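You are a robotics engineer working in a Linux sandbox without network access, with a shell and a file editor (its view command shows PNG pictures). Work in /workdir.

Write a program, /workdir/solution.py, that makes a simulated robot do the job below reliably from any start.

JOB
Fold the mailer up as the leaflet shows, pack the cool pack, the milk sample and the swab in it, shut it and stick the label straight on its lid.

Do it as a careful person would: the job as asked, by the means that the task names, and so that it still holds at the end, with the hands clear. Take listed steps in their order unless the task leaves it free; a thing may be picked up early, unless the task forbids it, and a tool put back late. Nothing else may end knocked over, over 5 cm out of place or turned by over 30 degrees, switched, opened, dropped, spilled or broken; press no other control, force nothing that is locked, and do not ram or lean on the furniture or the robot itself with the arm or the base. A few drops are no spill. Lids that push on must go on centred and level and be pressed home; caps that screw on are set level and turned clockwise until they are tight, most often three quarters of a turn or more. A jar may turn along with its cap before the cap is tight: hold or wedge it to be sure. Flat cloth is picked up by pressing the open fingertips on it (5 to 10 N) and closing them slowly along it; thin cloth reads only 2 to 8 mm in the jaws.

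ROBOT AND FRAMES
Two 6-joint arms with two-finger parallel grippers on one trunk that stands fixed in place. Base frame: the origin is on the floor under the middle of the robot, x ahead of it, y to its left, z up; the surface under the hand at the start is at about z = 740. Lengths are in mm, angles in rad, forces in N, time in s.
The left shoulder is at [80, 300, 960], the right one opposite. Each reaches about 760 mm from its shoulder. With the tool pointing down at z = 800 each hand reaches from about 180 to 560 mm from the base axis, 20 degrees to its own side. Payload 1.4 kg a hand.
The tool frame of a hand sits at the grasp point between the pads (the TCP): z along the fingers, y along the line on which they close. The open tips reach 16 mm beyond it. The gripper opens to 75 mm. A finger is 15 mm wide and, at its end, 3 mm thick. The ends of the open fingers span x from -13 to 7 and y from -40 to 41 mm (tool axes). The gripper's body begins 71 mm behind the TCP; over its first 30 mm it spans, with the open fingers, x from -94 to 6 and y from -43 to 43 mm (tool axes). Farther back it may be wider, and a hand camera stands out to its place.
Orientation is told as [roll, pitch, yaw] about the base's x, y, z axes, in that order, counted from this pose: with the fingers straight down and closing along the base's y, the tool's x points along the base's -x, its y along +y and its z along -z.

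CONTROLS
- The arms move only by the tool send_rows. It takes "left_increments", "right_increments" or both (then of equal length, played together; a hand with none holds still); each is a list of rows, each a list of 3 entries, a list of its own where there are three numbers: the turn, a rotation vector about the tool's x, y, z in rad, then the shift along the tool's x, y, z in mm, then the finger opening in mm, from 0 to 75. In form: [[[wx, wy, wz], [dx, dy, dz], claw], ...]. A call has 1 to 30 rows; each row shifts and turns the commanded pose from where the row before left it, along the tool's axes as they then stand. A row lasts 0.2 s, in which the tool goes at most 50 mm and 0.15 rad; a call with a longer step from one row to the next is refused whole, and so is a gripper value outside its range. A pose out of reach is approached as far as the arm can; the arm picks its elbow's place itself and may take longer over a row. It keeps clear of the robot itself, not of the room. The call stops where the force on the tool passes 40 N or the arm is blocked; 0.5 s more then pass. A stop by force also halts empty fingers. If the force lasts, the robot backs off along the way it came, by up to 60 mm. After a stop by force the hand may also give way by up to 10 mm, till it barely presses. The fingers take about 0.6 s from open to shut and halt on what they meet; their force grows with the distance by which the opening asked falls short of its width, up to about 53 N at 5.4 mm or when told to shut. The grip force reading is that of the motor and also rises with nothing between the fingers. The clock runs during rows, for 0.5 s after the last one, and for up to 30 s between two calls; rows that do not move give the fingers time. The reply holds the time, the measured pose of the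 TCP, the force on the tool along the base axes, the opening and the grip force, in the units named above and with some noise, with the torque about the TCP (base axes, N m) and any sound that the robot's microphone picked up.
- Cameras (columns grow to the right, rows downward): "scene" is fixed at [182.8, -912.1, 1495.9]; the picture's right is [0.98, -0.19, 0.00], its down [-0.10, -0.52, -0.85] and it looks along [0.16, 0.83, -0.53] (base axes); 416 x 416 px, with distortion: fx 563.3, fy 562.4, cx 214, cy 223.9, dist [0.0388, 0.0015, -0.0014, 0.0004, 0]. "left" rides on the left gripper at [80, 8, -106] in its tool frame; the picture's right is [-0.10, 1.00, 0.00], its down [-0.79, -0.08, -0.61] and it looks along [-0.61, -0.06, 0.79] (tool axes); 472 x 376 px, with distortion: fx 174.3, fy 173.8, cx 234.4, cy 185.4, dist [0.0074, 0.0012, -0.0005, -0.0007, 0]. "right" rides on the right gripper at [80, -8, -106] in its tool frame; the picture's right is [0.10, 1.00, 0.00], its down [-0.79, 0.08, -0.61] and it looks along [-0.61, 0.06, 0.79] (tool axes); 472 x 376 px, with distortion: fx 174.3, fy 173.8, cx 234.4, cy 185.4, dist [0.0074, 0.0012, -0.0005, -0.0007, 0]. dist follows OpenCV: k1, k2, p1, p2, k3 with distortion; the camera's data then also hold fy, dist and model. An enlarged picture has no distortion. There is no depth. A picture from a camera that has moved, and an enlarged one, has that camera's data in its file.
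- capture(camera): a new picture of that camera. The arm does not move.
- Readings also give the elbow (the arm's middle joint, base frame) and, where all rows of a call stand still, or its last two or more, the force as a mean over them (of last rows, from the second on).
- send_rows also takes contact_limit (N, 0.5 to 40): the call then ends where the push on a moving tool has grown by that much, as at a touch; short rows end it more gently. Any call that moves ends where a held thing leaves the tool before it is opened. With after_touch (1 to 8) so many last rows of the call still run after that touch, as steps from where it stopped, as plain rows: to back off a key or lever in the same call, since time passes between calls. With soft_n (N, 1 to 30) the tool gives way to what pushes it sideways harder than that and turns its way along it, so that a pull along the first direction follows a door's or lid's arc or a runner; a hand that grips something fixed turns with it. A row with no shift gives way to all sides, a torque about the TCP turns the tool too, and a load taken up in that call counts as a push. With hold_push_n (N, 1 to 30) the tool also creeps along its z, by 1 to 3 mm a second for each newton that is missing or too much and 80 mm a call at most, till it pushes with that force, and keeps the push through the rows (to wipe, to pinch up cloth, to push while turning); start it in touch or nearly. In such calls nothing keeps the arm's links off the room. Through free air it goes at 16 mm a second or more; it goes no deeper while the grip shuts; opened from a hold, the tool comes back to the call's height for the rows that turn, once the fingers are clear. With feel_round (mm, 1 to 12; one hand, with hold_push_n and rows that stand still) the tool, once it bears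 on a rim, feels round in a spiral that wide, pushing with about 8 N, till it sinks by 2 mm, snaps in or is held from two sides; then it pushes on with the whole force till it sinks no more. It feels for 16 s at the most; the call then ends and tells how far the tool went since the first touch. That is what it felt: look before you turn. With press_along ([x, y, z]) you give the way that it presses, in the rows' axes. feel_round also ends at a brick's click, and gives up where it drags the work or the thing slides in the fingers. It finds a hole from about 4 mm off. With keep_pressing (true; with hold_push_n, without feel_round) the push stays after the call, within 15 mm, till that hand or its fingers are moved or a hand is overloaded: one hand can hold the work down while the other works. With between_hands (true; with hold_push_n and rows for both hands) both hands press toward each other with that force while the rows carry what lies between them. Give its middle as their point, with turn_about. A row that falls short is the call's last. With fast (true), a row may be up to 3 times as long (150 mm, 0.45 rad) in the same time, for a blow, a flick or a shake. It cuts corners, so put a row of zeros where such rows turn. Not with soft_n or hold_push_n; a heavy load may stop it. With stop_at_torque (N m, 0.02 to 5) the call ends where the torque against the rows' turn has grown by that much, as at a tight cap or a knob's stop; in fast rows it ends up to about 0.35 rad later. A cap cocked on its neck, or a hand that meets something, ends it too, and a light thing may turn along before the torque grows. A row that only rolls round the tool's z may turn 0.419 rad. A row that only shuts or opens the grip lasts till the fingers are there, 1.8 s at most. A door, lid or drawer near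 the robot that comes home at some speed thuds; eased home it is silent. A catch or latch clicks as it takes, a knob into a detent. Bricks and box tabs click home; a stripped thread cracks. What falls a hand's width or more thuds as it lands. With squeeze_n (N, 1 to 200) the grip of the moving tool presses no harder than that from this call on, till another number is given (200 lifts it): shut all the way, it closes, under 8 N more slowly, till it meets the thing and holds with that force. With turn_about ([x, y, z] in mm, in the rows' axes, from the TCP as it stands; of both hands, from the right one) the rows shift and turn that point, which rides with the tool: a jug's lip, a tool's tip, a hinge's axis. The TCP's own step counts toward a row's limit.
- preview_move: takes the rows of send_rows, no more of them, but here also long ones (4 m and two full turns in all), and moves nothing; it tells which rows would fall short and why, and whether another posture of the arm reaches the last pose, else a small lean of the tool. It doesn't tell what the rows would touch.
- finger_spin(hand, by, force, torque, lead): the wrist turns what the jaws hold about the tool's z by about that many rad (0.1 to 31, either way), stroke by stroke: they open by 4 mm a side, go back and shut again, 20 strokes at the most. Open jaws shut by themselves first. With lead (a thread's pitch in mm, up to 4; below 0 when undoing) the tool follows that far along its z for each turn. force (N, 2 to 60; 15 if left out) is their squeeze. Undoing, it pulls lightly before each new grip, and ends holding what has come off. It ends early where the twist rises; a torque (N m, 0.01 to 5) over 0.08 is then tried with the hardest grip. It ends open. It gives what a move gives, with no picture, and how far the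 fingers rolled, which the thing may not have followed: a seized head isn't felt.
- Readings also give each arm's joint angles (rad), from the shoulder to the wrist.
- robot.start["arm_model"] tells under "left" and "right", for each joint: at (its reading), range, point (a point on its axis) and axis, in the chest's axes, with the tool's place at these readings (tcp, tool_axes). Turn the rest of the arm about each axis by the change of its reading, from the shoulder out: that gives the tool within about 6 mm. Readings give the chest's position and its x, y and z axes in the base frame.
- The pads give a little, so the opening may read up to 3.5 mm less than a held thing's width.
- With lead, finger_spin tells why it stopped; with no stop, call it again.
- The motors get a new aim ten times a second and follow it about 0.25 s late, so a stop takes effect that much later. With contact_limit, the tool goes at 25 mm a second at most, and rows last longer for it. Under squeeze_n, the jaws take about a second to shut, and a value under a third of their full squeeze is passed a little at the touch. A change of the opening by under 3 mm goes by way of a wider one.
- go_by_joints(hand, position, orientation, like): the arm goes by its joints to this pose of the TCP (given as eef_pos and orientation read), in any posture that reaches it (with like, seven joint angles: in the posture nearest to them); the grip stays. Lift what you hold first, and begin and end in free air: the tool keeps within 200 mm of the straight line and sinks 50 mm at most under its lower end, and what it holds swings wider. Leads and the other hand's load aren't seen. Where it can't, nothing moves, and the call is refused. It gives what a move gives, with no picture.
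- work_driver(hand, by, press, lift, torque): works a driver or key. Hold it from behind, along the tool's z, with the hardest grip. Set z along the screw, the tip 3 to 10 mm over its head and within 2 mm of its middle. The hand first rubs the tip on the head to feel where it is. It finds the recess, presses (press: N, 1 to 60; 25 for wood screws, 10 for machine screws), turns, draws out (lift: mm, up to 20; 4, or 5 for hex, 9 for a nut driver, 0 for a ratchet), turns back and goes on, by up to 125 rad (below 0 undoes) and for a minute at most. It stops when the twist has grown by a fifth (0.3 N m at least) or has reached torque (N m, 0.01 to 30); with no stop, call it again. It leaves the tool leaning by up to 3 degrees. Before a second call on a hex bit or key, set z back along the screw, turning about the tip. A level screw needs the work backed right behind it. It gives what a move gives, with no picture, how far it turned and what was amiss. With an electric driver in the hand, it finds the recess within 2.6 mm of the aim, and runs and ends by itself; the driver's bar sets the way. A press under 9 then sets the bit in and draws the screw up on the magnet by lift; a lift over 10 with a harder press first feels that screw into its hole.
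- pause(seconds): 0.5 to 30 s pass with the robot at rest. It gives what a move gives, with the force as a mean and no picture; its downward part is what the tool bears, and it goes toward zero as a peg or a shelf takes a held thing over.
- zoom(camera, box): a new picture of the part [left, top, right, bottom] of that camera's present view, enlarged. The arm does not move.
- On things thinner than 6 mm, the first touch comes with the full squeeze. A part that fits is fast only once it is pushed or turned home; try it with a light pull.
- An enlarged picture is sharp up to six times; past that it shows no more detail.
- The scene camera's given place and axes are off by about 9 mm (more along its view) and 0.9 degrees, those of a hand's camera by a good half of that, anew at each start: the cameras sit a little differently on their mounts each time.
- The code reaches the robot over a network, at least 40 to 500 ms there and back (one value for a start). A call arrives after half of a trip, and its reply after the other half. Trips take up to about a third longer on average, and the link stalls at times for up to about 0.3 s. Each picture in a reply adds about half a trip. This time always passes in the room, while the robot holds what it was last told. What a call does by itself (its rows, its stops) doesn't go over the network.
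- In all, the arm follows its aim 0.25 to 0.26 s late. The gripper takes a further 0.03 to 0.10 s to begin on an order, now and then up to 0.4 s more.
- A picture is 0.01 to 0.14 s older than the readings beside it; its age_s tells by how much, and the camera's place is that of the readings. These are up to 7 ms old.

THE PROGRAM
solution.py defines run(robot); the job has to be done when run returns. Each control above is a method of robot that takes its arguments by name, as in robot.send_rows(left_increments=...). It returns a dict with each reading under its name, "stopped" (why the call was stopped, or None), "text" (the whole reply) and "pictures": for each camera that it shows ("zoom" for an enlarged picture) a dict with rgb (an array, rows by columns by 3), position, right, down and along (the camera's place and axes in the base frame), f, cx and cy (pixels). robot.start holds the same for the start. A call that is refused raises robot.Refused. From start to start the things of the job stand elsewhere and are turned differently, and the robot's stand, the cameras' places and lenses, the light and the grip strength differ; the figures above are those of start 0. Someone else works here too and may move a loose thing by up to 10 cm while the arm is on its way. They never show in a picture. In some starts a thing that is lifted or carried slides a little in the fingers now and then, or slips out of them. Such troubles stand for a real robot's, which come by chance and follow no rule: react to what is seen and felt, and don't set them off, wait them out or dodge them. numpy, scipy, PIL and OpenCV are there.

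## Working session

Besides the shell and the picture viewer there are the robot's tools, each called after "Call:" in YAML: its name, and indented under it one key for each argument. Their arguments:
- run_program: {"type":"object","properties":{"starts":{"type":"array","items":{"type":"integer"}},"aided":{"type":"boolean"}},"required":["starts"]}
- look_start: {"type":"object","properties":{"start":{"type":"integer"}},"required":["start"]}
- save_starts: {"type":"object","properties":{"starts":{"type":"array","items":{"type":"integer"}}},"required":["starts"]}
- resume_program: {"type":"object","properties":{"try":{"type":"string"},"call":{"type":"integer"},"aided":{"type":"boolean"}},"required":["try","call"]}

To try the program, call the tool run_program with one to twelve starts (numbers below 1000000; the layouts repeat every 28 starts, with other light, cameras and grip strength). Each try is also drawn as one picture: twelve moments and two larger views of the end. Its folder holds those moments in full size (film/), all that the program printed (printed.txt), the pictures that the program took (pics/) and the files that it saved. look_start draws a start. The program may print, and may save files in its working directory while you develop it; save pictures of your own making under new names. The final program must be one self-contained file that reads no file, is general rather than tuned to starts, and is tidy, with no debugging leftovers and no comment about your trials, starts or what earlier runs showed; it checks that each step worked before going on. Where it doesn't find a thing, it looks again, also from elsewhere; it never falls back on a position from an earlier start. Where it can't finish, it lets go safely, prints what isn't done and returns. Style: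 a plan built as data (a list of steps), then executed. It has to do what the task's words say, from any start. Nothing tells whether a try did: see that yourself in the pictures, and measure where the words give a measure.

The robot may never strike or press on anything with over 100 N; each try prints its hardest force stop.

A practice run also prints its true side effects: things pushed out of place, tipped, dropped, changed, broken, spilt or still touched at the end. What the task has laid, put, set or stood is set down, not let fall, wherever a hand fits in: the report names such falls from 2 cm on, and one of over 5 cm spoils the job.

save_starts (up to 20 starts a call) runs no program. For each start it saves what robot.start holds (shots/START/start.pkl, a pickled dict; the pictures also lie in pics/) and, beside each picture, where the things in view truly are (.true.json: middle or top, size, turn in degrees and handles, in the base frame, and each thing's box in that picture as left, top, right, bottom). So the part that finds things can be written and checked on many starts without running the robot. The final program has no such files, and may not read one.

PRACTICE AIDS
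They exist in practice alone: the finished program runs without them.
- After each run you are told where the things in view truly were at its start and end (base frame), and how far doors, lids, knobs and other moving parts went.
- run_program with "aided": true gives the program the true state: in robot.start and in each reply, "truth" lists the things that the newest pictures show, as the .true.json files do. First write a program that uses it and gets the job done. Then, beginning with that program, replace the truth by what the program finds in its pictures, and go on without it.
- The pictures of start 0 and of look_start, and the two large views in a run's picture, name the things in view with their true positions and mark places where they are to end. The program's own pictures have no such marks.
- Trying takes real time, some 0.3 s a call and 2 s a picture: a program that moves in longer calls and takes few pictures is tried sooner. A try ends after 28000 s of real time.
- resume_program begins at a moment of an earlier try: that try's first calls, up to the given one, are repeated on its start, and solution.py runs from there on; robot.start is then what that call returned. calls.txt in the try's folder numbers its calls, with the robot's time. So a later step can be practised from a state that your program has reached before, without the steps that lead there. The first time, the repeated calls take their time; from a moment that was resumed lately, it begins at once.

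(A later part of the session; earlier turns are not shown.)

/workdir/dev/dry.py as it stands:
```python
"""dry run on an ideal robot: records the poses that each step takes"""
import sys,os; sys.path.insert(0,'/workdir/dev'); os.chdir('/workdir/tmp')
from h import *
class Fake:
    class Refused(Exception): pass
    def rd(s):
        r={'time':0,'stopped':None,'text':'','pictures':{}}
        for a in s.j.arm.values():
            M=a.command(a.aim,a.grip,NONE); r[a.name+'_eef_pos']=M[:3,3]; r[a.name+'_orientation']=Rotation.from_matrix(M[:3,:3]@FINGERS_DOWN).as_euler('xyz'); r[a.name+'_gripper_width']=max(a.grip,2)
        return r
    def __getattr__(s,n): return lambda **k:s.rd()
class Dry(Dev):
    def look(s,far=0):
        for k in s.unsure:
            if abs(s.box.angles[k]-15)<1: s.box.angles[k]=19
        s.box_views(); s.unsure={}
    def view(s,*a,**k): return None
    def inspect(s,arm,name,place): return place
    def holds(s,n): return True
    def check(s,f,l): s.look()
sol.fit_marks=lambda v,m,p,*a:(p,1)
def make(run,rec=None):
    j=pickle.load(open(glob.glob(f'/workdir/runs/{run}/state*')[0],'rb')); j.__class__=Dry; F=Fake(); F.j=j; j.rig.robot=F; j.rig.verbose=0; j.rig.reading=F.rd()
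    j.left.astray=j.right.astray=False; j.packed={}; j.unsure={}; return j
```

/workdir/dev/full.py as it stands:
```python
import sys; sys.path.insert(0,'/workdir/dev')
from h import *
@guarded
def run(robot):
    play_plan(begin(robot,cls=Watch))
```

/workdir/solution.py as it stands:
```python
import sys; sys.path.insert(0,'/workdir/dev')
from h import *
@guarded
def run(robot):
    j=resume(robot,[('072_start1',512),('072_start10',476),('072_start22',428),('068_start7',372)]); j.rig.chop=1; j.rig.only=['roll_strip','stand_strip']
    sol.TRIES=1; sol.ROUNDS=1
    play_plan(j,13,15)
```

```bash
cd /workdir; cat tmp/ready.py; cat tmp/d4.py; cat tmp/build.py; cat tmp/tr.py
```

```text
import sys; sys.path.insert(0,'/workdir/dev')
from dry import *
L=pickle.load(open('/workdir/tmp/layouts.pkl','rb'))
EDGE={k:e for e,ks in {100:[2],150:[1,4,5,13,24,26,27],200:[0,7,10,11,12,17,18,19,20,21],250:[3,6,8,14,15,22,23,25],300:[9,16]}.items() for k in ks}
LY={18:15,2:-164,20:-171,22:-50,25:-9,9:-65}
def layout(s):
    j=make('055_start22'); r=j.rig; r.gauge=np.eye(4); r.things={}; r.absorb({'truth':list(L[s].values())}); j.box=Mailer(r.P)
    for a in j.arm.values(): a.faults=FAULTS_USUAL.copy(); a.aim=pose((330,300*a.side,950),stance())
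    r.reading=r.robot.rd()
    for a in j.arm.values(): r.take_stock(a)
    j.items={n:r.true_thing(n) for n in ITEMS}; j.label=r.true_thing('label'); j.edge=EDGE[s]; j.leaflet=on_table(j.edge+485,LY.get(s,-80),0); return j
if __name__=='__main__':
  for s in map(int,sys.argv[1:]):
    try: j=layout(s)
    except KeyError as e: print('==',s,'missing',e); continue
    s0=Job.slide; c0=Job.carry; cur=[0]
    def slide(j,route): s0(j,route); print(f' #{cur[0]}S'+re.sub(r'\.\d','',xyy(route[-1])),end='')
    def carry(j,n,g):
        c0(j,n,g)
        if j.items[n][2,3]<741: print(f' #{cur[0]}C',n[:4],end='')
    Dry.slide=slide; Dry.carry=carry; t=time.process_time(); print('==',s,'e',j.edge,re.sub(r'\.\d','',xyy(j.box.place)),end='')
    for cur[0],st in list(enumerate(PLAN))[2:int(os.environ.get('N',99))]:
        try:
            if st.needs: j.make_ready(st.needs)
            P=j.box.place; st.action(j,*st.arguments)
            if P is not j.box.place: print(f' #{cur[0]}M'+re.sub(r'\.\d','',xyy(j.box.place)),end='')
        except Trouble: print(f'\n    FAIL #{cur[0]}',re.sub(r':\d+','',blame())[4:150],end=''); break
    print(' cpu',round(time.process_time()-t),flush=True)
from ready import *
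s=int(sys.argv[1]); N=int(sys.argv[2])
j=layout(s)
for i,st in list(enumerate(PLAN))[2:N]:
    if st.needs: j.make_ready(st.needs)
    st.action(j,*st.arguments)
print(xyy(j.box.place),xyy(j.label),xyy(j.leaflet),{n:xyy(p) for n,p in j.items.items()})
j.rig.robot2=None
pickle.dump(j,open(f'/tmp/dry{s}_{N}.pkl','wb'))
import glob
s=''.join(open(f).read() for f in sorted(glob.glob('/workdir/src/*.py')))
open('/workdir/dev/sol.py','w').write(s.rstrip()+'\n')
"""only what went wrong"""
import sys,glob,re,os,time
for d in sys.argv[1:]:
  for f in sorted(glob.glob(f'/workdir/runs/{d}*/brief.txt'),key=lambda f:int(f.split('start')[-1].split('/')[0])):
    out=[]; step=''; slides=0; n=0
    for l in open(f):
        l=re.sub(r'\.0\b','',l.strip()); m=re.match(r'(\d+) [a-z].* @ (\d+)$',l)
        if m and not l.startswith('TROUBLE'): step=m[1]; n=m[2]; continue
        if 'slide to' in l: slides+=1
        if l.startswith('TROUBLE'):
            l=re.sub(r'sol\.\w+: |the |:\d+| < (move|go|both|play|perform|check\w*|travel)(?=:)|; the commanded.*one\)|a move ended early ','',l[8:]); l=l.replace('@ play','@').replace(' < ','<'); out.append(f'#{step} {l[:110]}')
        elif 'FIX' in l or 'UNSURE' in l or l.startswith('CRASH'): out.append(f'#{step} '+re.sub(' +',' ',l)[:200 if 'CRASH' in l else 90])
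        elif l.startswith('END'): out.append(l if 'GAVE' not in ''.join(out) else l[:10])
        elif l.startswith('GAVE'): out.append('GAVE UP')
    o2=[]
    for o in out:
        if not o2 or re.sub(r'\d+','',o)!=re.sub(r'\d+','',o2[-1].rstrip('+')): o2.append(o)
        else: o2[-1]+='+'
    print('==',f.split('/')[-2],time.strftime('%H:%M',time.gmtime(os.path.getmtime(f))),f'last#{step}@{n} slides{slides}:',' ; '.join(o2))
```

```bash
cd /workdir; cp dev/full.py solution.py; cd tmp; (nohup nice -n 19 python ready.py 4 2 3 $(seq 5 27) 0 1 > /tmp/ready.txt 2>&1 &)
```

```text
(no output)
```

Call:
run_program:
  starts: [0,5,6,8,9,10,12,14,18,22,25,4]
  aided: true

```text
start 0: the program ran to its end; ended at 1223 s after 739 calls; force stops 0; side effects: none; picture: runs/079_start0/film.png
truly, at the start (base frame, mm): mailer middle [293.0, 24.0, 741.0], turned -97.0 degrees; cool pack middle [495.0, 252.0, 750.0], turned -66.0 degrees; mailer inside top [297.0, 23.0, 743.0], turned -97.0 degrees; milk sample middle [391.0, 452.0, 757.0], turned 160.0 degrees; swab middle [279.0, 365.0, 748.0], turned -108.0 degrees; label middle [495.0, -201.0, 815.0], turned -89.0 degrees; mailer left inner wall middle [317.0, 211.0, 741.0], turned to 0.0 degrees (shut 90.0, open 0.0); mailer left wall top middle [313.0, 178.0, 741.0], turned to 0.0 degrees (shut 90.0, open 0.0); mailer right outer wall middle [278.0, -97.0, 741.0], turned to -0.0 degrees (shut 90.0, open 0.0); mailer front wall middle [205.0, 35.0, 741.0], turned to -0.0 degrees (shut 90.0, open 0.0); mailer right front ear middle [192.0, -78.0, 741.0], turned to -0.0 degrees (shut 90.0, open 0.0); mailer back wall middle [382.0, 13.0, 741.0], turned to -0.0 degrees (shut 90.0, open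 0.0); mailer right wall top middle [274.0, -131.0, 741.0], turned to 0.0 degrees (shut 90.0, open 0.0); mailer left outer wall middle [309.0, 144.0, 741.0], turned to -0.0 degrees (shut 90.0, open 0.0); mailer right back ear middle [367.0, -100.0, 741.0], turned to 0.0 degrees (shut 90.0, open 0.0); mailer left front ear middle [220.0, 147.0, 741.0], turned to -0.0 degrees (shut 90.0, open 0.0)
truly, at the end (base frame, mm): mailer middle [377.0, 39.0, 741.0], turned -98.0 degrees; cool pack middle [380.0, 17.0, 753.0], turned -11.0 degrees; mailer inside top [381.0, 38.0, 743.0], turned -98.0 degrees; milk sample middle [393.0, 76.0, 760.0], turned 24.0 degrees; swab middle [388.0, 22.0, 771.0], turned 125.0 degrees; label middle [495.0, -201.0, 815.0], turned -89.0 degrees; mailer left lid wing middle [386.0, 117.0, 818.0], turned to 91.3 degrees (shut 90.0, open 0.0); mailer left wall top middle [389.0, 126.0, 803.0], turned to 88.7 degrees (shut 90.0, open 0.0); mailer left outer wall middle [390.0, 129.0, 772.0], turned to 89.5 degrees (shut 90.0, open 0.0); mailer left inner wall middle [389.0, 122.0, 773.0], turned to 90.6 degrees (shut 90.0, open 0.0); mailer tuck flap middle [316.0, 47.0, 862.0], turned to 49.2 degrees (shut 90.0, open 0.0); mailer left back ear middle [421.0, 121.0, 771.0], turned to 89.5 degrees (shut 90.0, open 0.0); black lead middle [338.0, -480.0, 743.0]; black plug middle [457.0, -446.0, 746.0], turned -90.0 degrees; label feeder middle [533.0, -200.0, 777.0], turned -89.0 degrees; mailer right wall top middle [364.0, -48.0, 803.0], turned to 90.4 degrees (shut 90.0, open 0.0)
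truly, parts that move: mailer left inner wall turns from 90 (shut) to 0 (open) degrees: 0 at the start, 0 to 98.4 on the way, 90.6 at the end; mailer left wall top turns from 90 (shut) to 0 (open) degrees: 0 at the start, -0.4 to 92.7 on the way, 88.7 at the end; mailer right outer wall turns from 90 (shut) to 0 (open) degrees: -0 at the start, -0 to 90.4 on the way, 89.5 at the end; mailer front wall turns from 90 (shut) to 0 (open) degrees: -0 at the start, -0 to 152.5 on the way, 88.5 at the end; mailer right front ear turns from 90 (shut) to 0 (open) degrees: -0 at the start, -50 to 149.1 on the way, 89.5 at the end; mailer back wall turns from 90 (shut) to 0 (open) degrees: -0 at the start, -0 to 91.5 on the way, 90.4 at the end; mailer right wall top turns from 90 (shut) to 0 (open) degrees: 0 at the start, 0 to 98.8 on the way, 90.4 at the end; mailer left outer wall turns from 90 (shut) to 0 (open) degrees: -0 at the start, -0 to 90.6 on the way, 89.5 at the end

start 5: the program ran to its end; ended at 1052 s after 656 calls; force stops 3, the hardest at 57 N; side effects: none; picture: runs/079_start5/film.png
truly, at the start (base frame, mm): mailer middle [282.0, -75.0, 741.0], turned -105.0 degrees; cool pack middle [324.0, 280.0, 750.0], turned 146.0 degrees; mailer inside top [285.0, -76.0, 743.0], turned -105.0 degrees; milk sample middle [455.0, 128.0, 757.0], turned -32.0 degrees; swab middle [527.0, 182.0, 748.0], turned 89.0 degrees; label middle [415.0, -405.0, 815.0], turned -115.0 degrees; mailer front wall middle [195.0, -52.0, 741.0], turned to 0.0 degrees (shut 90.0, open 0.0); mailer right outer wall middle [251.0, -192.0, 741.0], turned to -0.0 degrees (shut 90.0, open 0.0); mailer back wall middle [368.0, -97.0, 741.0], turned to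 -0.0 degrees (shut 90.0, open 0.0); mailer right front ear middle [167.0, -162.0, 741.0], turned to -0.0 degrees (shut 90.0, open 0.0); mailer right wall top middle [242.0, -225.0, 741.0], turned to 0.0 degrees (shut 90.0, open 0.0); mailer left outer wall middle [312.0, 43.0, 741.0], turned to -0.0 degrees (shut 90.0, open 0.0); mailer left front ear middle [225.0, 58.0, 741.0], turned to -0.0 degrees (shut 90.0, open 0.0); mailer right back ear middle [338.0, -207.0, 741.0], turned to 0.0 degrees (shut 90.0, open 0.0); mailer left back ear middle [396.0, 13.0, 741.0], turned to 0.0 degrees (shut 90.0, open 0.0); mailer right inner wall middle [234.0, -257.0, 741.0], turned to 0.0 degrees (shut 90.0, open 0.0)
truly, at the end (base frame, mm): mailer middle [384.0, -254.0, 741.0], turned -89.0 degrees; cool pack middle [393.0, -97.0, 750.0], turned 170.0 degrees; mailer inside top [388.0, -254.0, 743.0], turned -89.0 degrees; milk sample middle [281.0, 396.0, 757.0], turned -32.0 degrees; swab middle [470.0, 272.0, 748.0], turned 179.0 degrees; label middle [415.0, -405.0, 815.0], turned -115.0 degrees; mailer tuck flap middle [464.0, -252.0, 943.0], turned to 0.0 degrees (shut 90.0, open 0.0); mailer right lid wing middle [458.0, -354.0, 860.0], turned to 0.1 degrees (shut 90.0, open 0.0); mailer lid middle [455.0, -252.0, 859.0], turned to -0.2 degrees (shut 90.0, open 0.0); mailer right wall top middle [386.0, -341.0, 802.0], turned to 90.6 degrees (shut 90.0, open 0.0); mailer right front ear middle [352.0, -342.0, 772.0], turned to 89.5 degrees (shut 90.0, open 0.0); mailer front wall middle [324.0, -255.0, 772.0], turned to 87.3 degrees (shut 90.0, open 0.0); mailer right inner wall middle [386.0, -338.0, 772.0], turned to 88.7 degrees (shut 90.0, open 0.0); mailer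 right outer wall middle [387.0, -345.0, 772.0], turned to 89.5 degrees (shut 90.0, open 0.0); mailer right back ear middle [422.0, -340.0, 773.0], turned to 89.5 degrees (shut 90.0, open 0.0); mailer left lid wing middle [452.0, -150.0, 860.0], turned to 0.4 degrees (shut 90.0, open 0.0)
truly, parts that move: mailer front wall turns from 90 (shut) to 0 (open) degrees: 0 at the start, 0 to 145.8 on the way, 87.3 at the end; mailer right outer wall turns from 90 (shut) to 0 (open) degrees: -0 at the start, -0 to 92.3 on the way, 89.5 at the end; mailer back wall turns from 90 (shut) to 0 (open) degrees: -0 at the start, -0.1 to 84.3 on the way, 84.3 at the end; mailer right front ear turns from 90 (shut) to 0 (open) degrees: -0 at the start, -26.1 to 150.4 on the way, 89.5 at the end; mailer right wall top turns from 90 (shut) to 0 (open) degrees: 0 at the start, 0 to 90.8 on the way, 90.6 at the end; mailer left outer wall turns from 90 (shut) to 0 (open) degrees: -0 at the start, -0 to 91.3 on the way, 51.7 at the end; mailer left front ear turns from 90 (shut) to 0 (open) degrees: -0 at the start, -26.1 to 142.5 on the way, 84.8 at the end; mailer right back ear turns from 90 (shut) to 0 (open) degrees: 0 at the start, 0 to 147.8 on the way, 89.5 at the end

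start 6: the program ran to its end; ended at 1006 s after 598 calls; force stops 3, the hardest at 47 N; side effects: none; picture: runs/079_start6/film.png
truly, at the start (base frame, mm): mailer middle [362.0, -112.0, 741.0], turned -96.0 degrees; cool pack middle [634.0, 198.0, 750.0], turned -19.0 degrees; mailer inside top [366.0, -112.0, 743.0], turned -96.0 degrees; milk sample middle [412.0, 162.0, 757.0], turned -158.0 degrees; swab middle [519.0, 92.0, 748.0], turned 176.0 degrees; label middle [374.0, -502.0, 815.0], turned -61.0 degrees; mailer left front ear middle [285.0, 10.0, 741.0], turned to -0.0 degrees (shut 90.0, open 0.0); mailer left wall top middle [377.0, 43.0, 741.0], turned to 0.0 degrees (shut 90.0, open 0.0); mailer left outer wall middle [374.0, 9.0, 741.0], turned to -0.0 degrees (shut 90.0, open 0.0); mailer left inner wall middle [380.0, 76.0, 741.0], turned to 0.0 degrees (shut 90.0, open 0.0); mailer front wall middle [273.0, -103.0, 741.0], turned to 0.0 degrees (shut 90.0, open 0.0); mailer right front ear middle [263.0, -216.0, 741.0], turned to -0.0 degrees (shut 90.0, open 0.0); mailer right outer wall middle [350.0, -232.0, 741.0], turned to -0.0 degrees (shut 90.0, open 0.0); mailer right wall top middle [347.0, -266.0, 741.0], turned to 0.0 degrees (shut 90.0, open 0.0); mailer right inner wall middle [343.0, -299.0, 741.0], turned to 0.0 degrees (shut 90.0, open 0.0); mailer left back ear middle [461.0, -7.0, 741.0], turned to 0.0 degrees (shut 90.0, open 0.0)
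truly, at the end (base frame, mm): mailer middle [373.0, 23.0, 741.0], turned -90.0 degrees; cool pack middle [401.0, 376.0, 750.0], turned 0.0 degrees; mailer inside top [377.0, 23.0, 743.0], turned -90.0 degrees; milk sample middle [517.0, 391.0, 757.0], turned 112.0 degrees; swab middle [561.0, 317.0, 748.0], turned -180.0 degrees; label middle [374.0, -502.0, 815.0], turned -61.0 degrees; mailer left inner wall middle [375.0, 211.0, 751.0], turned to 12.6 degrees (shut 90.0, open 0.0); mailer right inner wall middle [372.0, -118.0, 801.0], turned to 34.6 degrees (shut 90.0, open 0.0); mailer left wall top middle [375.0, 179.0, 742.0], turned to 3.7 degrees (shut 90.0, open 0.0); mailer left front ear middle [341.0, 115.0, 771.0], turned to 81.7 degrees (shut 90.0, open 0.0); mailer right wall top middle [372.0, -125.0, 769.0], turned to 47.9 degrees (shut 90.0, open 0.0); label feeder middle [407.0, -484.0, 777.0], turned -61.0 degrees; mailer left outer wall middle [374.0, 145.0, 742.0], turned to 0.5 degrees (shut 90.0, open 0.0); mailer left back ear middle [436.0, 117.0, 780.0], turned to 74.1 degrees (shut 90.0, open 0.0); mailer left lid wing middle [517.0, 124.0, 827.0], turned to -0.1 degrees (shut 90.0, open 0.0); mailer right outer wall middle [372.0, -96.0, 754.0], turned to 23.3 degrees (shut 90.0, open 0.0)
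truly, parts that move: mailer left front ear turns from 90 (shut) to 0 (open) degrees: -0 at the start, -45.4 to 144.6 on the way, 81.7 at the end; mailer left wall top turns from 90 (shut) to 0 (open) degrees: 0 at the start, -0.8 to 17.2 on the way, 3.7 at the end; mailer left outer wall turns from 90 (shut) to 0 (open) degrees: -0 at the start, -0 to 2.6 on the way, 0.5 at the end; mailer left inner wall turns from 90 (shut) to 0 (open) degrees: 0 at the start, 0 to 33.1 on the way, 12.6 at the end; mailer front wall turns from 90 (shut) to 0 (open) degrees: 0 at the start, 0 to 151.2 on the way, 89.2 at the end; mailer right front ear turns from 90 (shut) to 0 (open) degrees: -0 at the start, -45.4 to 151.6 on the way, 89.3 at the end; mailer right outer wall turns from 90 (shut) to 0 (open) degrees: -0 at the start, -0 to 91.2 on the way, 23.3 at the end; mailer right wall top turns from 90 (shut) to 0 (open) degrees: 0 at the start, -1.6 to 92.3 on the way, 47.9 at the end

start 8: the program ran to its end; ended at 1298 s after 707 calls; force stops 3, the hardest at 54 N; side effects: none; picture: runs/079_start8/film.png
truly, at the start (base frame, mm): mailer middle [426.0, -50.0, 741.0], turned -74.0 degrees; cool pack middle [396.0, 345.0, 750.0], turned -152.0 degrees; mailer inside top [430.0, -49.0, 743.0], turned -74.0 degrees; milk sample middle [537.0, 232.0, 757.0], turned 118.0 degrees; swab middle [637.0, 263.0, 748.0], turned 77.0 degrees; label middle [398.0, -356.0, 815.0], turned -109.0 degrees; mailer front wall middle [340.0, -75.0, 741.0], turned to 0.0 degrees (shut 90.0, open 0.0); mailer right front ear middle [373.0, -184.0, 741.0], turned to -0.0 degrees (shut 90.0, open 0.0); mailer left front ear middle [310.0, 34.0, 741.0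], turned to -0.0 degrees (shut 90.0, open 0.0); mailer right outer wall middle [459.0, -167.0, 741.0], turned to -0.0 degrees (shut 90.0, open 0.0); mailer left outer wall middle [392.0, 66.0, 741.0], turned to -0.0 degrees (shut 90.0, open 0.0); mailer right wall top middle [469.0, -200.0, 741.0], turned to 0.0 degrees (shut 90.0, open 0.0); mailer left wall top middle [383.0, 99.0, 741.0], turned to 0.0 degrees (shut 90.0, open 0.0); mailer back wall middle [512.0, -26.0, 741.0], turned to -0.0 degrees (shut 90.0, open 0.0); mailer right inner wall middle [478.0, -232.0, 741.0], turned to 0.0 degrees (shut 90.0, open 0.0); mailer right back ear middle [542.0, -135.0, 741.0], turned to 0.0 degrees (shut 90.0, open 0.0)
truly, at the end (base frame, mm): mailer middle [360.0, 58.0, 741.0], turned -99.0 degrees; cool pack middle [398.0, 379.0, 750.0], turned -180.0 degrees; mailer inside top [364.0, 57.0, 743.0], turned -99.0 degrees; milk sample middle [537.0, 232.0, 757.0], turned 118.0 degrees; swab middle [637.0, 263.0, 748.0], turned 77.0 degrees; label middle [398.0, -356.0, 815.0], turned -109.0 degrees; mailer left inner wall middle [390.0, 243.0, 751.0], turned to 13.7 degrees (shut 90.0, open 0.0); label feeder middle [434.0, -369.0, 777.0], turned -109.0 degrees; mailer left front ear middle [331.0, 154.0, 778.0], turned to 84.1 degrees (shut 90.0, open 0.0); mailer left wall top middle [385.0, 211.0, 742.0], turned to 3.1 degrees (shut 90.0, open 0.0); mailer left outer wall middle [379.0, 178.0, 742.0], turned to 0.4 degrees (shut 90.0, open 0.0); mailer left back ear middle [435.0, 140.0, 780.0], turned to 77.1 degrees (shut 90.0, open 0.0); mailer left lid wing middle [517.0, 136.0, 827.0], turned to -1.1 degrees (shut 90.0, open 0.0); mailer right wall top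 middle [337.0, -87.0, 766.0], turned to 99.5 degrees (shut 90.0, open 0.0); mailer front wall middle [292.0, 69.0, 770.0], turned to 70.3 degrees (shut 90.0, open 0.0); mailer right lid wing middle [485.0, -66.0, 827.0], turned to -0.9 degrees (shut 90.0, open 0.0)
truly, parts that move: mailer front wall turns from 90 (shut) to 0 (open) degrees: 0 at the start, 0 to 147.8 on the way, 70.3 at the end; mailer right front ear turns from 90 (shut) to 0 (open) degrees: -0 at the start, -31.2 to 159.6 on the way, 81.9 at the end; mailer left front ear turns from 90 (shut) to 0 (open) degrees: -0 at the start, -31.2 to 147.3 on the way, 84.1 at the end; mailer right outer wall turns from 90 (shut) to 0 (open) degrees: -0 at the start, -0.9 to 94.3 on the way, 20.4 at the end; mailer left outer wall turns from 90 (shut) to 0 (open) degrees: -0 at the start, -0 to 1.3 on the way, 0.4 at the end; mailer right wall top turns from 90 (shut) to 0 (open) degrees: 0 at the start, 0 to 103.1 on the way, 99.5 at the end; mailer left wall top turns from 90 (shut) to 0 (open) degrees: 0 at the start, 0 to 17.2 on the way, 3.1 at the end; mailer back wall turns from 90 (shut) to 0 (open) degrees: -0 at the start, -0 to 91.9 on the way, 88.4 at the end

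start 9: the program ran to its end; ended at 1053 s after 609 calls; force stops 4, the hardest at 56 N; side effects: none; picture: runs/079_start9/film.png
truly, at the start (base frame, mm): mailer middle [465.0, 16.0, 741.0], turned -123.0 degrees; cool pack middle [479.0, 372.0, 750.0], turned -139.0 degrees; mailer inside top [468.0, 14.0, 743.0], turned -123.0 degrees; milk sample middle [368.0, 216.0, 757.0], turned 20.0 degrees; swab middle [675.0, 188.0, 748.0], turned -82.0 degrees; label middle [496.0, -418.0, 815.0], turned -81.0 degrees; mailer right front ear middle [329.0, -32.0, 741.0], turned to -0.0 degrees (shut 90.0, open 0.0); mailer right wall top middle [381.0, -115.0, 741.0], turned to 0.0 degrees (shut 90.0, open 0.0); mailer right inner wall middle [363.0, -143.0, 741.0], turned to 0.0 degrees (shut 90.0, open 0.0); mailer right outer wall middle [399.0, -86.0, 741.0], turned to -0.0 degrees (shut 90.0, open 0.0); mailer left front ear middle [452.0, 159.0, 741.0], turned to -0.0 degrees (shut 90.0, open 0.0); mailer front wall middle [390.0, 64.0, 741.0], turned to 0.0 degrees (shut 90.0, open 0.0); mailer right back ear middle [477.0, -128.0, 741.0], turned to 0.0 degrees (shut 90.0, open 0.0); mailer left outer wall middle [531.0, 118.0, 741.0], turned to -0.0 degrees (shut 90.0, open 0.0); mailer left wall top middle [549.0, 146.0, 741.0], turned to 0.0 degrees (shut 90.0, open 0.0); mailer left inner wall middle [567.0, 174.0, 741.0], turned to 0.0 degrees (shut 90.0, open 0.0)
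truly, at the end (base frame, mm): mailer middle [405.0, 7.0, 741.0], turned -104.0 degrees; cool pack middle [479.0, 372.0, 750.0], turned -139.0 degrees; mailer inside top [409.0, 6.0, 743.0], turned -104.0 degrees; milk sample middle [360.0, 326.0, 757.0], turned 20.0 degrees; swab middle [550.0, 291.0, 748.0], turned 8.0 degrees; label middle [496.0, -418.0, 815.0], turned -81.0 degrees; mailer right lid wing middle [452.0, -109.0, 860.0], turned to 0.0 degrees (shut 90.0, open 0.0); mailer left wall top middle [436.0, 131.0, 794.0], turned to 46.7 degrees (shut 90.0, open 0.0); mailer right wall top middle [385.0, -78.0, 803.0], turned to 85.6 degrees (shut 90.0, open 0.0); mailer left inner wall middle [429.0, 102.0, 807.0], turned to 61.5 degrees (shut 90.0, open 0.0); mailer left front ear middle [393.0, 102.0, 772.0], turned to 86.4 degrees (shut 90.0, open 0.0); mailer right outer wall middle [384.0, -81.0, 772.0], turned to 89.5 degrees (shut 90.0, open 0.0); mailer right back ear middle [420.0, -87.0, 773.0], turned to 89.5 degrees (shut 90.0, open 0.0); label feeder middle [534.0, -411.0, 777.0], turned -81.0 degrees; mailer right inner wall middle [386.0, -75.0, 773.0], turned to 93.7 degrees (shut 90.0, open 0.0); mailer right front ear middle [351.0, -70.0, 772.0], turned to 89.5 degrees (shut 90.0, open 0.0)
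truly, parts that move: mailer right front ear turns from 90 (shut) to 0 (open) degrees: -0 at the start, -27.9 to 151.9 on the way, 89.5 at the end; mailer right wall top turns from 90 (shut) to 0 (open) degrees: 0 at the start, -0.4 to 98.7 on the way, 85.6 at the end; mailer right inner wall turns from 90 (shut) to 0 (open) degrees: 0 at the start, 0 to 99.1 on the way, 93.7 at the end; mailer right outer wall turns from 90 (shut) to 0 (open) degrees: -0 at the start, -0 to 90.5 on the way, 89.5 at the end; mailer left front ear turns from 90 (shut) to 0 (open) degrees: -0 at the start, -27.9 to 147 on the way, 86.4 at the end; mailer front wall turns from 90 (shut) to 0 (open) degrees: 0 at the start, 0 to 146.9 on the way, 87.3 at the end; mailer right back ear turns from 90 (shut) to 0 (open) degrees: 0 at the start, 0 to 151.1 on the way, 89.5 at the end; mailer left outer wall turns from 90 (shut) to 0 (open) degrees: -0 at the start, -0 to 92.1 on the way, 52.7 at the end

start 10: the program ran to its end; ended at 1011 s after 528 calls; force stops 2, the hardest at 53 N; side effects: none; picture: runs/079_start10/film.png
truly, at the start (base frame, mm): mailer middle [320.0, -18.0, 741.0], turned -105.0 degrees; cool pack middle [420.0, 240.0, 750.0], turned 73.0 degrees; mailer inside top [324.0, -19.0, 743.0], turned -105.0 degrees; milk sample middle [519.0, 135.0, 757.0], turned -55.0 degrees; swab middle [599.0, 239.0, 748.0], turned -113.0 degrees; label middle [535.0, -385.0, 815.0], turned -75.0 degrees; mailer right outer wall middle [289.0, -135.0, 741.0], turned to -0.0 degrees (shut 90.0, open 0.0); mailer right wall top middle [280.0, -168.0, 741.0], turned to 0.0 degrees (shut 90.0, open 0.0); mailer right back ear middle [376.0, -150.0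, 741.0], turned to 0.0 degrees (shut 90.0, open 0.0); mailer right inner wall middle [271.0, -200.0, 741.0], turned to 0.0 degrees (shut 90.0, open 0.0); mailer right front ear middle [206.0, -105.0, 741.0], turned to -0.0 degrees (shut 90.0, open 0.0); mailer back wall middle [407.0, -41.0, 741.0], turned to -0.0 degrees (shut 90.0, open 0.0); mailer front wall middle [234.0, 5.0, 741.0], turned to 0.0 degrees (shut 90.0, open 0.0); mailer right lid wing middle [466.0, -163.0, 741.0], turned to 0.0 degrees (shut 90.0, open 0.0); mailer left front ear middle [264.0, 115.0, 741.0], turned to -0.0 degrees (shut 90.0, open 0.0); mailer lid middle [492.0, -64.0, 741.0], turned to -0.0 degrees (shut 90.0, open 0.0)
truly, at the end (base frame, mm): mailer middle [344.0, 77.0, 741.0], turned -123.0 degrees; cool pack middle [407.0, 381.0, 750.0], turned 1.0 degrees; mailer inside top [347.0, 75.0, 743.0], turned -123.0 degrees; milk sample middle [262.0, 217.0, 757.0], turned 6.0 degrees; swab middle [599.0, 239.0, 748.0], turned -113.0 degrees; label middle [535.0, -385.0, 815.0], turned -75.0 degrees; mailer left front ear middle [366.0, 172.0, 771.0], turned to 80.4 degrees (shut 90.0, open 0.0); mailer left inner wall middle [446.0, 234.0, 751.0], turned to 13.3 degrees (shut 90.0, open 0.0); mailer left wall top middle [428.0, 208.0, 742.0], turned to 4.5 degrees (shut 90.0, open 0.0); mailer left outer wall middle [410.0, 179.0, 742.0], turned to 0.1 degrees (shut 90.0, open 0.0); mailer right lid wing middle [408.0, -86.0, 827.0], turned to -1.3 degrees (shut 90.0, open 0.0); mailer front wall middle [294.0, 109.0, 772.0], turned to 90.3 degrees (shut 90.0, open 0.0); mailer left back ear middle [443.0, 120.0, 781.0], turned to 84.5 degrees (shut 90.0, open 0.0); mailer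 right inner wall middle [272.0, -33.0, 825.0], turned to 17.0 degrees (shut 90.0, open 0.0); mailer left lid wing middle [518.0, 86.0, 827.0], turned to 0.1 degrees (shut 90.0, open 0.0); label feeder middle [571.0, -375.0, 777.0], turned -75.0 degrees
truly, parts that move: mailer right outer wall turns from 90 (shut) to 0 (open) degrees: -0 at the start, -0 to 91.2 on the way, 50 at the end; mailer right wall top turns from 90 (shut) to 0 (open) degrees: 0 at the start, 0 to 44.5 on the way, 23.7 at the end; mailer right back ear turns from 90 (shut) to 0 (open) degrees: 0 at the start, 0 to 151.1 on the way, 89 at the end; mailer right inner wall turns from 90 (shut) to 0 (open) degrees: 0 at the start, 0 to 37.5 on the way, 17 at the end; mailer right front ear turns from 90 (shut) to 0 (open) degrees: -0 at the start, -49.6 to 150.7 on the way, 88.7 at the end; mailer back wall turns from 90 (shut) to 0 (open) degrees: -0 at the start, -0 to 91 on the way, 46 at the end; mailer front wall turns from 90 (shut) to 0 (open) degrees: 0 at the start, 0 to 152.3 on the way, 90.3 at the end; mailer right lid wing turns from 90 (shut) to 0 (open) degrees: 0 at the start, -1.6 to 0.3 on the way, -1.3 at the end

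start 12: the program ran to its end; ended at 1844 s after 868 calls; force stops 3, the hardest at 44 N; side effects: none; picture: runs/079_start12/film.png
truly, at the start (base frame, mm): mailer middle [355.0, 21.0, 741.0], turned -73.0 degrees; cool pack middle [363.0, 416.0, 750.0], turned -104.0 degrees; mailer inside top [359.0, 22.0, 743.0], turned -73.0 degrees; milk sample middle [533.0, 256.0, 757.0], turned 48.0 degrees; swab middle [436.0, 261.0, 748.0], turned 73.0 degrees; label middle [440.0, -296.0, 815.0], turned -96.0 degrees; black lead middle [338.0, -480.0, 743.0]; mailer left inner wall middle [299.0, 201.0, 741.0], turned to 0.0 degrees (shut 90.0, open 0.0); mailer left wall top middle [309.0, 170.0, 741.0], turned to 0.0 degrees (shut 90.0, open 0.0); mailer left outer wall middle [319.0, 137.0, 741.0], turned to -0.0 degrees (shut 90.0, open 0.0); mailer left back ear middle [405.0, 156.0, 741.0], turned to 0.0 degrees (shut 90.0, open 0.0); black plug middle [457.0, -446.0, 746.0], turned -90.0 degrees; mailer left front ear middle [237.0, 104.0, 741.0], turned to -0.0 degrees (shut 90.0, open 0.0); label feeder middle [478.0, -300.0, 777.0], turned -96.0 degrees; red lead middle [338.0, -590.0, 743.0]; black plug middle [457.0, -514.0, 746.0], turned -90.0 degrees
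truly, at the end (base frame, mm): mailer middle [390.0, 113.0, 741.0], turned -109.0 degrees; cool pack middle [280.0, 399.0, 750.0], turned -180.0 degrees; mailer inside top [394.0, 112.0, 743.0], turned -109.0 degrees; milk sample middle [556.0, 198.0, 757.0], turned 49.0 degrees; swab middle [497.0, 377.0, 748.0], turned 0.0 degrees; label middle [440.0, -296.0, 815.0], turned -96.0 degrees; mailer left front ear middle [372.0, 239.0, 771.0], turned to 6.9 degrees (shut 90.0, open 0.0); mailer left lid wing middle [491.0, 187.0, 860.0], turned to -0.7 degrees (shut 90.0, open 0.0); mailer left inner wall middle [443.0, 269.0, 775.0], turned to 67.1 degrees (shut 90.0, open 0.0); label feeder middle [478.0, -300.0, 777.0], turned -96.0 degrees; mailer left wall top middle [440.0, 260.0, 745.0], turned to 8.0 degrees (shut 90.0, open 0.0); mailer tuck flap middle [466.0, 87.0, 943.0], turned to 0.0 degrees (shut 90.0, open 0.0); mailer left outer wall middle [429.0, 228.0, 743.0], turned to 2.8 degrees (shut 90.0, open 0.0); mailer left back ear middle [453.0, 187.0, 773.0], turned to 84.2 degrees (shut 90.0, open 0.0); mailer front wall middle [333.0, 133.0, 772.0], turned to 86.9 degrees (shut 90.0, open 0.0); mailer lid middle [457.0, 90.0, 859.0], turned to -0.3 degrees (shut 90.0, open 0.0)
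truly, parts that move: mailer left inner wall turns from 90 (shut) to 0 (open) degrees: 0 at the start, -0.5 to 130.8 on the way, 67.1 at the end; mailer left wall top turns from 90 (shut) to 0 (open) degrees: 0 at the start, -0.6 to 20.2 on the way, 8 at the end; mailer left outer wall turns from 90 (shut) to 0 (open) degrees: -0 at the start, -0 to 27.8 on the way, 2.8 at the end; mailer left back ear turns from 90 (shut) to 0 (open) degrees: 0 at the start, 0 to 149.3 on the way, 84.2 at the end; mailer left front ear turns from 90 (shut) to 0 (open) degrees: -0 at the start, -43.4 to 145.5 on the way, 6.9 at the end; mailer right inner wall turns from 90 (shut) to 0 (open) degrees: 0 at the start, 0 to 99.2 on the way, 89.5 at the end; mailer right wall top turns from 90 (shut) to 0 (open) degrees: 0 at the start, 0 to 99.9 on the way, 89.8 at the end; mailer right front ear turns from 90 (shut) to 0 (open) degrees: -0 at the start, -43.4 to 152.9 on the way, 89.5 at the end

start 14: the program ran to its end; ended at 1103 s after 595 calls; force stops 3, the hardest at 52 N; side effects: none; picture: runs/079_start14/film.png
truly, at the start (base frame, mm): mailer middle [424.0, 53.0, 741.0], turned -54.0 degrees; cool pack middle [416.0, 331.0, 750.0], turned -82.0 degrees; mailer inside top [428.0, 55.0, 743.0], turned -54.0 degrees; milk sample middle [309.0, 314.0, 757.0], turned 7.0 degrees; swab middle [561.0, 375.0, 748.0], turned -41.0 degrees; label middle [512.0, -341.0, 815.0], turned -101.0 degrees; mailer front wall middle [353.0, 0.0, 741.0], turned to 0.0 degrees (shut 90.0, open 0.0); mailer left front ear middle [286.0, 92.0, 741.0], turned to -0.0 degrees (shut 90.0, open 0.0); mailer right front ear middle [421.0, -91.0, 741.0], turned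 to -0.0 degrees (shut 90.0, open 0.0); mailer left outer wall middle [352.0, 150.0, 741.0], turned to -0.0 degrees (shut 90.0, open 0.0); mailer right outer wall middle [497.0, -45.0, 741.0], turned to -0.0 degrees (shut 90.0, open 0.0); mailer left wall top middle [332.0, 178.0, 741.0], turned to 0.0 degrees (shut 90.0, open 0.0); mailer right wall top middle [517.0, -72.0, 741.0], turned to 0.0 degrees (shut 90.0, open 0.0); mailer left inner wall middle [312.0, 204.0, 741.0], turned to 0.0 degrees (shut 90.0, open 0.0); mailer right inner wall middle [537.0, -99.0, 741.0], turned to 0.0 degrees (shut 90.0, open 0.0); mailer back wall middle [497.0, 106.0, 741.0], turned to -0.0 degrees (shut 90.0, open 0.0)
truly, at the end (base frame, mm): mailer middle [376.0, 53.0, 742.0], turned -93.0 degrees; cool pack middle [416.0, 383.0, 750.0], turned -179.0 degrees; mailer inside top [380.0, 53.0, 743.0], turned -93.0 degrees; milk sample middle [301.0, 323.0, 757.0], turned 37.0 degrees; swab middle [561.0, 375.0, 748.0], turned -41.0 degrees; label middle [512.0, -341.0, 815.0], turned -101.0 degrees; mailer left inner wall middle [385.0, 240.0, 749.0], turned to 13.1 degrees (shut 90.0, open 0.0); mailer left wall top middle [383.0, 208.0, 742.0], turned to 1.8 degrees (shut 90.0, open 0.0); mailer left front ear middle [346.0, 144.0, 772.0], turned to 85.6 degrees (shut 90.0, open 0.0); mailer left outer wall middle [382.0, 174.0, 742.0], turned to -0.0 degrees (shut 90.0, open 0.0); mailer right inner wall middle [370.0, -92.0, 802.0], turned to 23.4 degrees (shut 90.0, open 0.0); mailer left back ear middle [441.0, 143.0, 780.0], turned to 78.3 degrees (shut 90.0, open 0.0); mailer left lid wing middle [523.0, 148.0, 827.0], turned to 0.0 degrees (shut 90.0, open 0.0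); mailer right wall top middle [370.0, -95.0, 769.0], turned to 51.1 degrees (shut 90.0, open 0.0); label feeder middle [549.0, -348.0, 777.0], turned -101.0 degrees; black lead middle [388.0, -480.0, 743.0]
truly, parts that move: mailer front wall turns from 90 (shut) to 0 (open) degrees: 0 at the start, 0 to 150.2 on the way, 86.7 at the end; mailer left front ear turns from 90 (shut) to 0 (open) degrees: -0 at the start, -41.2 to 146 on the way, 85.6 at the end; mailer right front ear turns from 90 (shut) to 0 (open) degrees: -0 at the start, -41.2 to 152.6 on the way, 89.9 at the end; mailer left outer wall turns from 90 (shut) to 0 (open) degrees: -0 at the start, -0 to 3.8 on the way, -0 at the end; mailer right outer wall turns from 90 (shut) to 0 (open) degrees: -0 at the start, -0 to 91.2 on the way, 23 at the end; mailer left wall top turns from 90 (shut) to 0 (open) degrees: 0 at the start, -1.7 to 15.2 on the way, 1.8 at the end; mailer right wall top turns from 90 (shut) to 0 (open) degrees: 0 at the start, -1.4 to 98.3 on the way, 51.1 at the end; mailer left inner wall turns from 90 (shut) to 0 (open) degrees: 0 at the start, 0 to 34.2 on the way, 13.1 at the end

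start 18: the program ran to its end; ended at 1047 s after 655 calls; force stops 5, the hardest at 45 N; side effects: none; picture: runs/079_start18/film.png
truly, at the start (base frame, mm): mailer middle [497.0, 70.0, 741.0], turned 103.0 degrees; cool pack middle [455.0, 439.0, 750.0], turned -50.0 degrees; mailer inside top [493.0, 69.0, 743.0], turned 103.0 degrees; milk sample middle [266.0, 327.0, 757.0], turned 23.0 degrees; swab middle [613.0, 325.0, 748.0], turned 83.0 degrees; label middle [524.0, -260.0, 815.0], turned -91.0 degrees; mailer right inner wall middle [456.0, 254.0, 741.0], turned to 0.0 degrees (shut 90.0, open 0.0); mailer right wall top middle [463.0, 222.0, 741.0], turned to 0.0 degrees (shut 90.0, open 0.0); mailer right back ear middle [386.0, 162.0, 741.0], turned to 0.0 degrees (shut 90.0, open 0.0); mailer right outer wall middle [470.0, 189.0, 741.0], turned to -0.0 degrees (shut 90.0, open 0.0); mailer tuck flap middle [242.0, 13.0, 741.0], turned to -0.0 degrees (shut 90.0, open 0.0); mailer left lid wing middle [346.0, -68.0, 741.0], turned to 0.0 degrees (shut 90.0, open 0.0); mailer right lid wing middle [301.0, 131.0, 741.0], turned to 0.0 degrees (shut 90.0, open 0.0); mailer lid middle [324.0, 31.0, 741.0], turned to -0.0 degrees (shut 90.0, open 0.0); mailer right front ear middle [558.0, 201.0, 741.0], turned to -0.0 degrees (shut 90.0, open 0.0); mailer left back ear middle [436.0, -60.0, 741.0], turned to 0.0 degrees (shut 90.0, open 0.0)
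truly, at the end (base frame, mm): mailer middle [417.0, -80.0, 741.0], turned -87.0 degrees; cool pack middle [455.0, 439.0, 750.0], turned -50.0 degrees; mailer inside top [421.0, -80.0, 743.0], turned -87.0 degrees; milk sample middle [292.0, 397.0, 757.0], turned 24.0 degrees; swab middle [567.0, 375.0, 748.0], turned 0.0 degrees; label middle [524.0, -260.0, 815.0], turned -91.0 degrees; mailer right inner wall middle [425.0, -256.0, 783.0], turned to 6.1 degrees (shut 90.0, open 0.0); mailer right wall top middle [424.0, -232.0, 760.0], turned to 24.5 degrees (shut 90.0, open 0.0); mailer right front ear middle [386.0, -170.0, 772.0], turned to 88.4 degrees (shut 90.0, open 0.0); mailer right outer wall middle [422.0, -200.0, 749.0], turned to 15.0 degrees (shut 90.0, open 0.0); mailer right back ear middle [482.0, -165.0, 781.0], turned to 87.7 degrees (shut 90.0, open 0.0); black lead middle [338.0, -480.0, 743.0]; black plug middle [457.0, -446.0, 746.0], turned -90.0 degrees; mailer front wall middle [356.0, -83.0, 772.0], turned to 86.8 degrees (shut 90.0, open 0.0); mailer right lid wing middle [564.0, -175.0, 826.0], turned to 1.3 degrees (shut 90.0, open 0.0); mailer left inner wall middle [411.0, 42.0, 826.0], turned to 8.8 degrees (shut 90.0, open 0.0)
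truly, parts that move: mailer right inner wall turns from 90 (shut) to 0 (open) degrees: 0 at the start, 0 to 20.8 on the way, 6.1 at the end; mailer right wall top turns from 90 (shut) to 0 (open) degrees: 0 at the start, 0 to 50.5 on the way, 24.5 at the end; mailer right back ear turns from 90 (shut) to 0 (open) degrees: 0 at the start, 0 to 150.3 on the way, 87.7 at the end; mailer right outer wall turns from 90 (shut) to 0 (open) degrees: -0 at the start, -0 to 91 on the way, 15 at the end; mailer tuck flap turns from 90 (shut) to 0 (open) degrees: -0 at the start, -0 to -0 on the way, -0 at the end; mailer left lid wing turns from 90 (shut) to 0 (open) degrees: 0 at the start, 0 to 0.6 on the way, 0.4 at the end; mailer right lid wing turns from 90 (shut) to 0 (open) degrees: 0 at the start, 0 to 1.4 on the way, 1.3 at the end; mailer lid turns from 90 (shut) to 0 (open) degrees: -0 at the start, -1.2 to -0 on the way, -0.4 at the end

start 22: the program ran to its end; ended at 1057 s after 582 calls; force stops 3, the hardest at 52 N; side effects: none; picture: runs/079_start22/film.png
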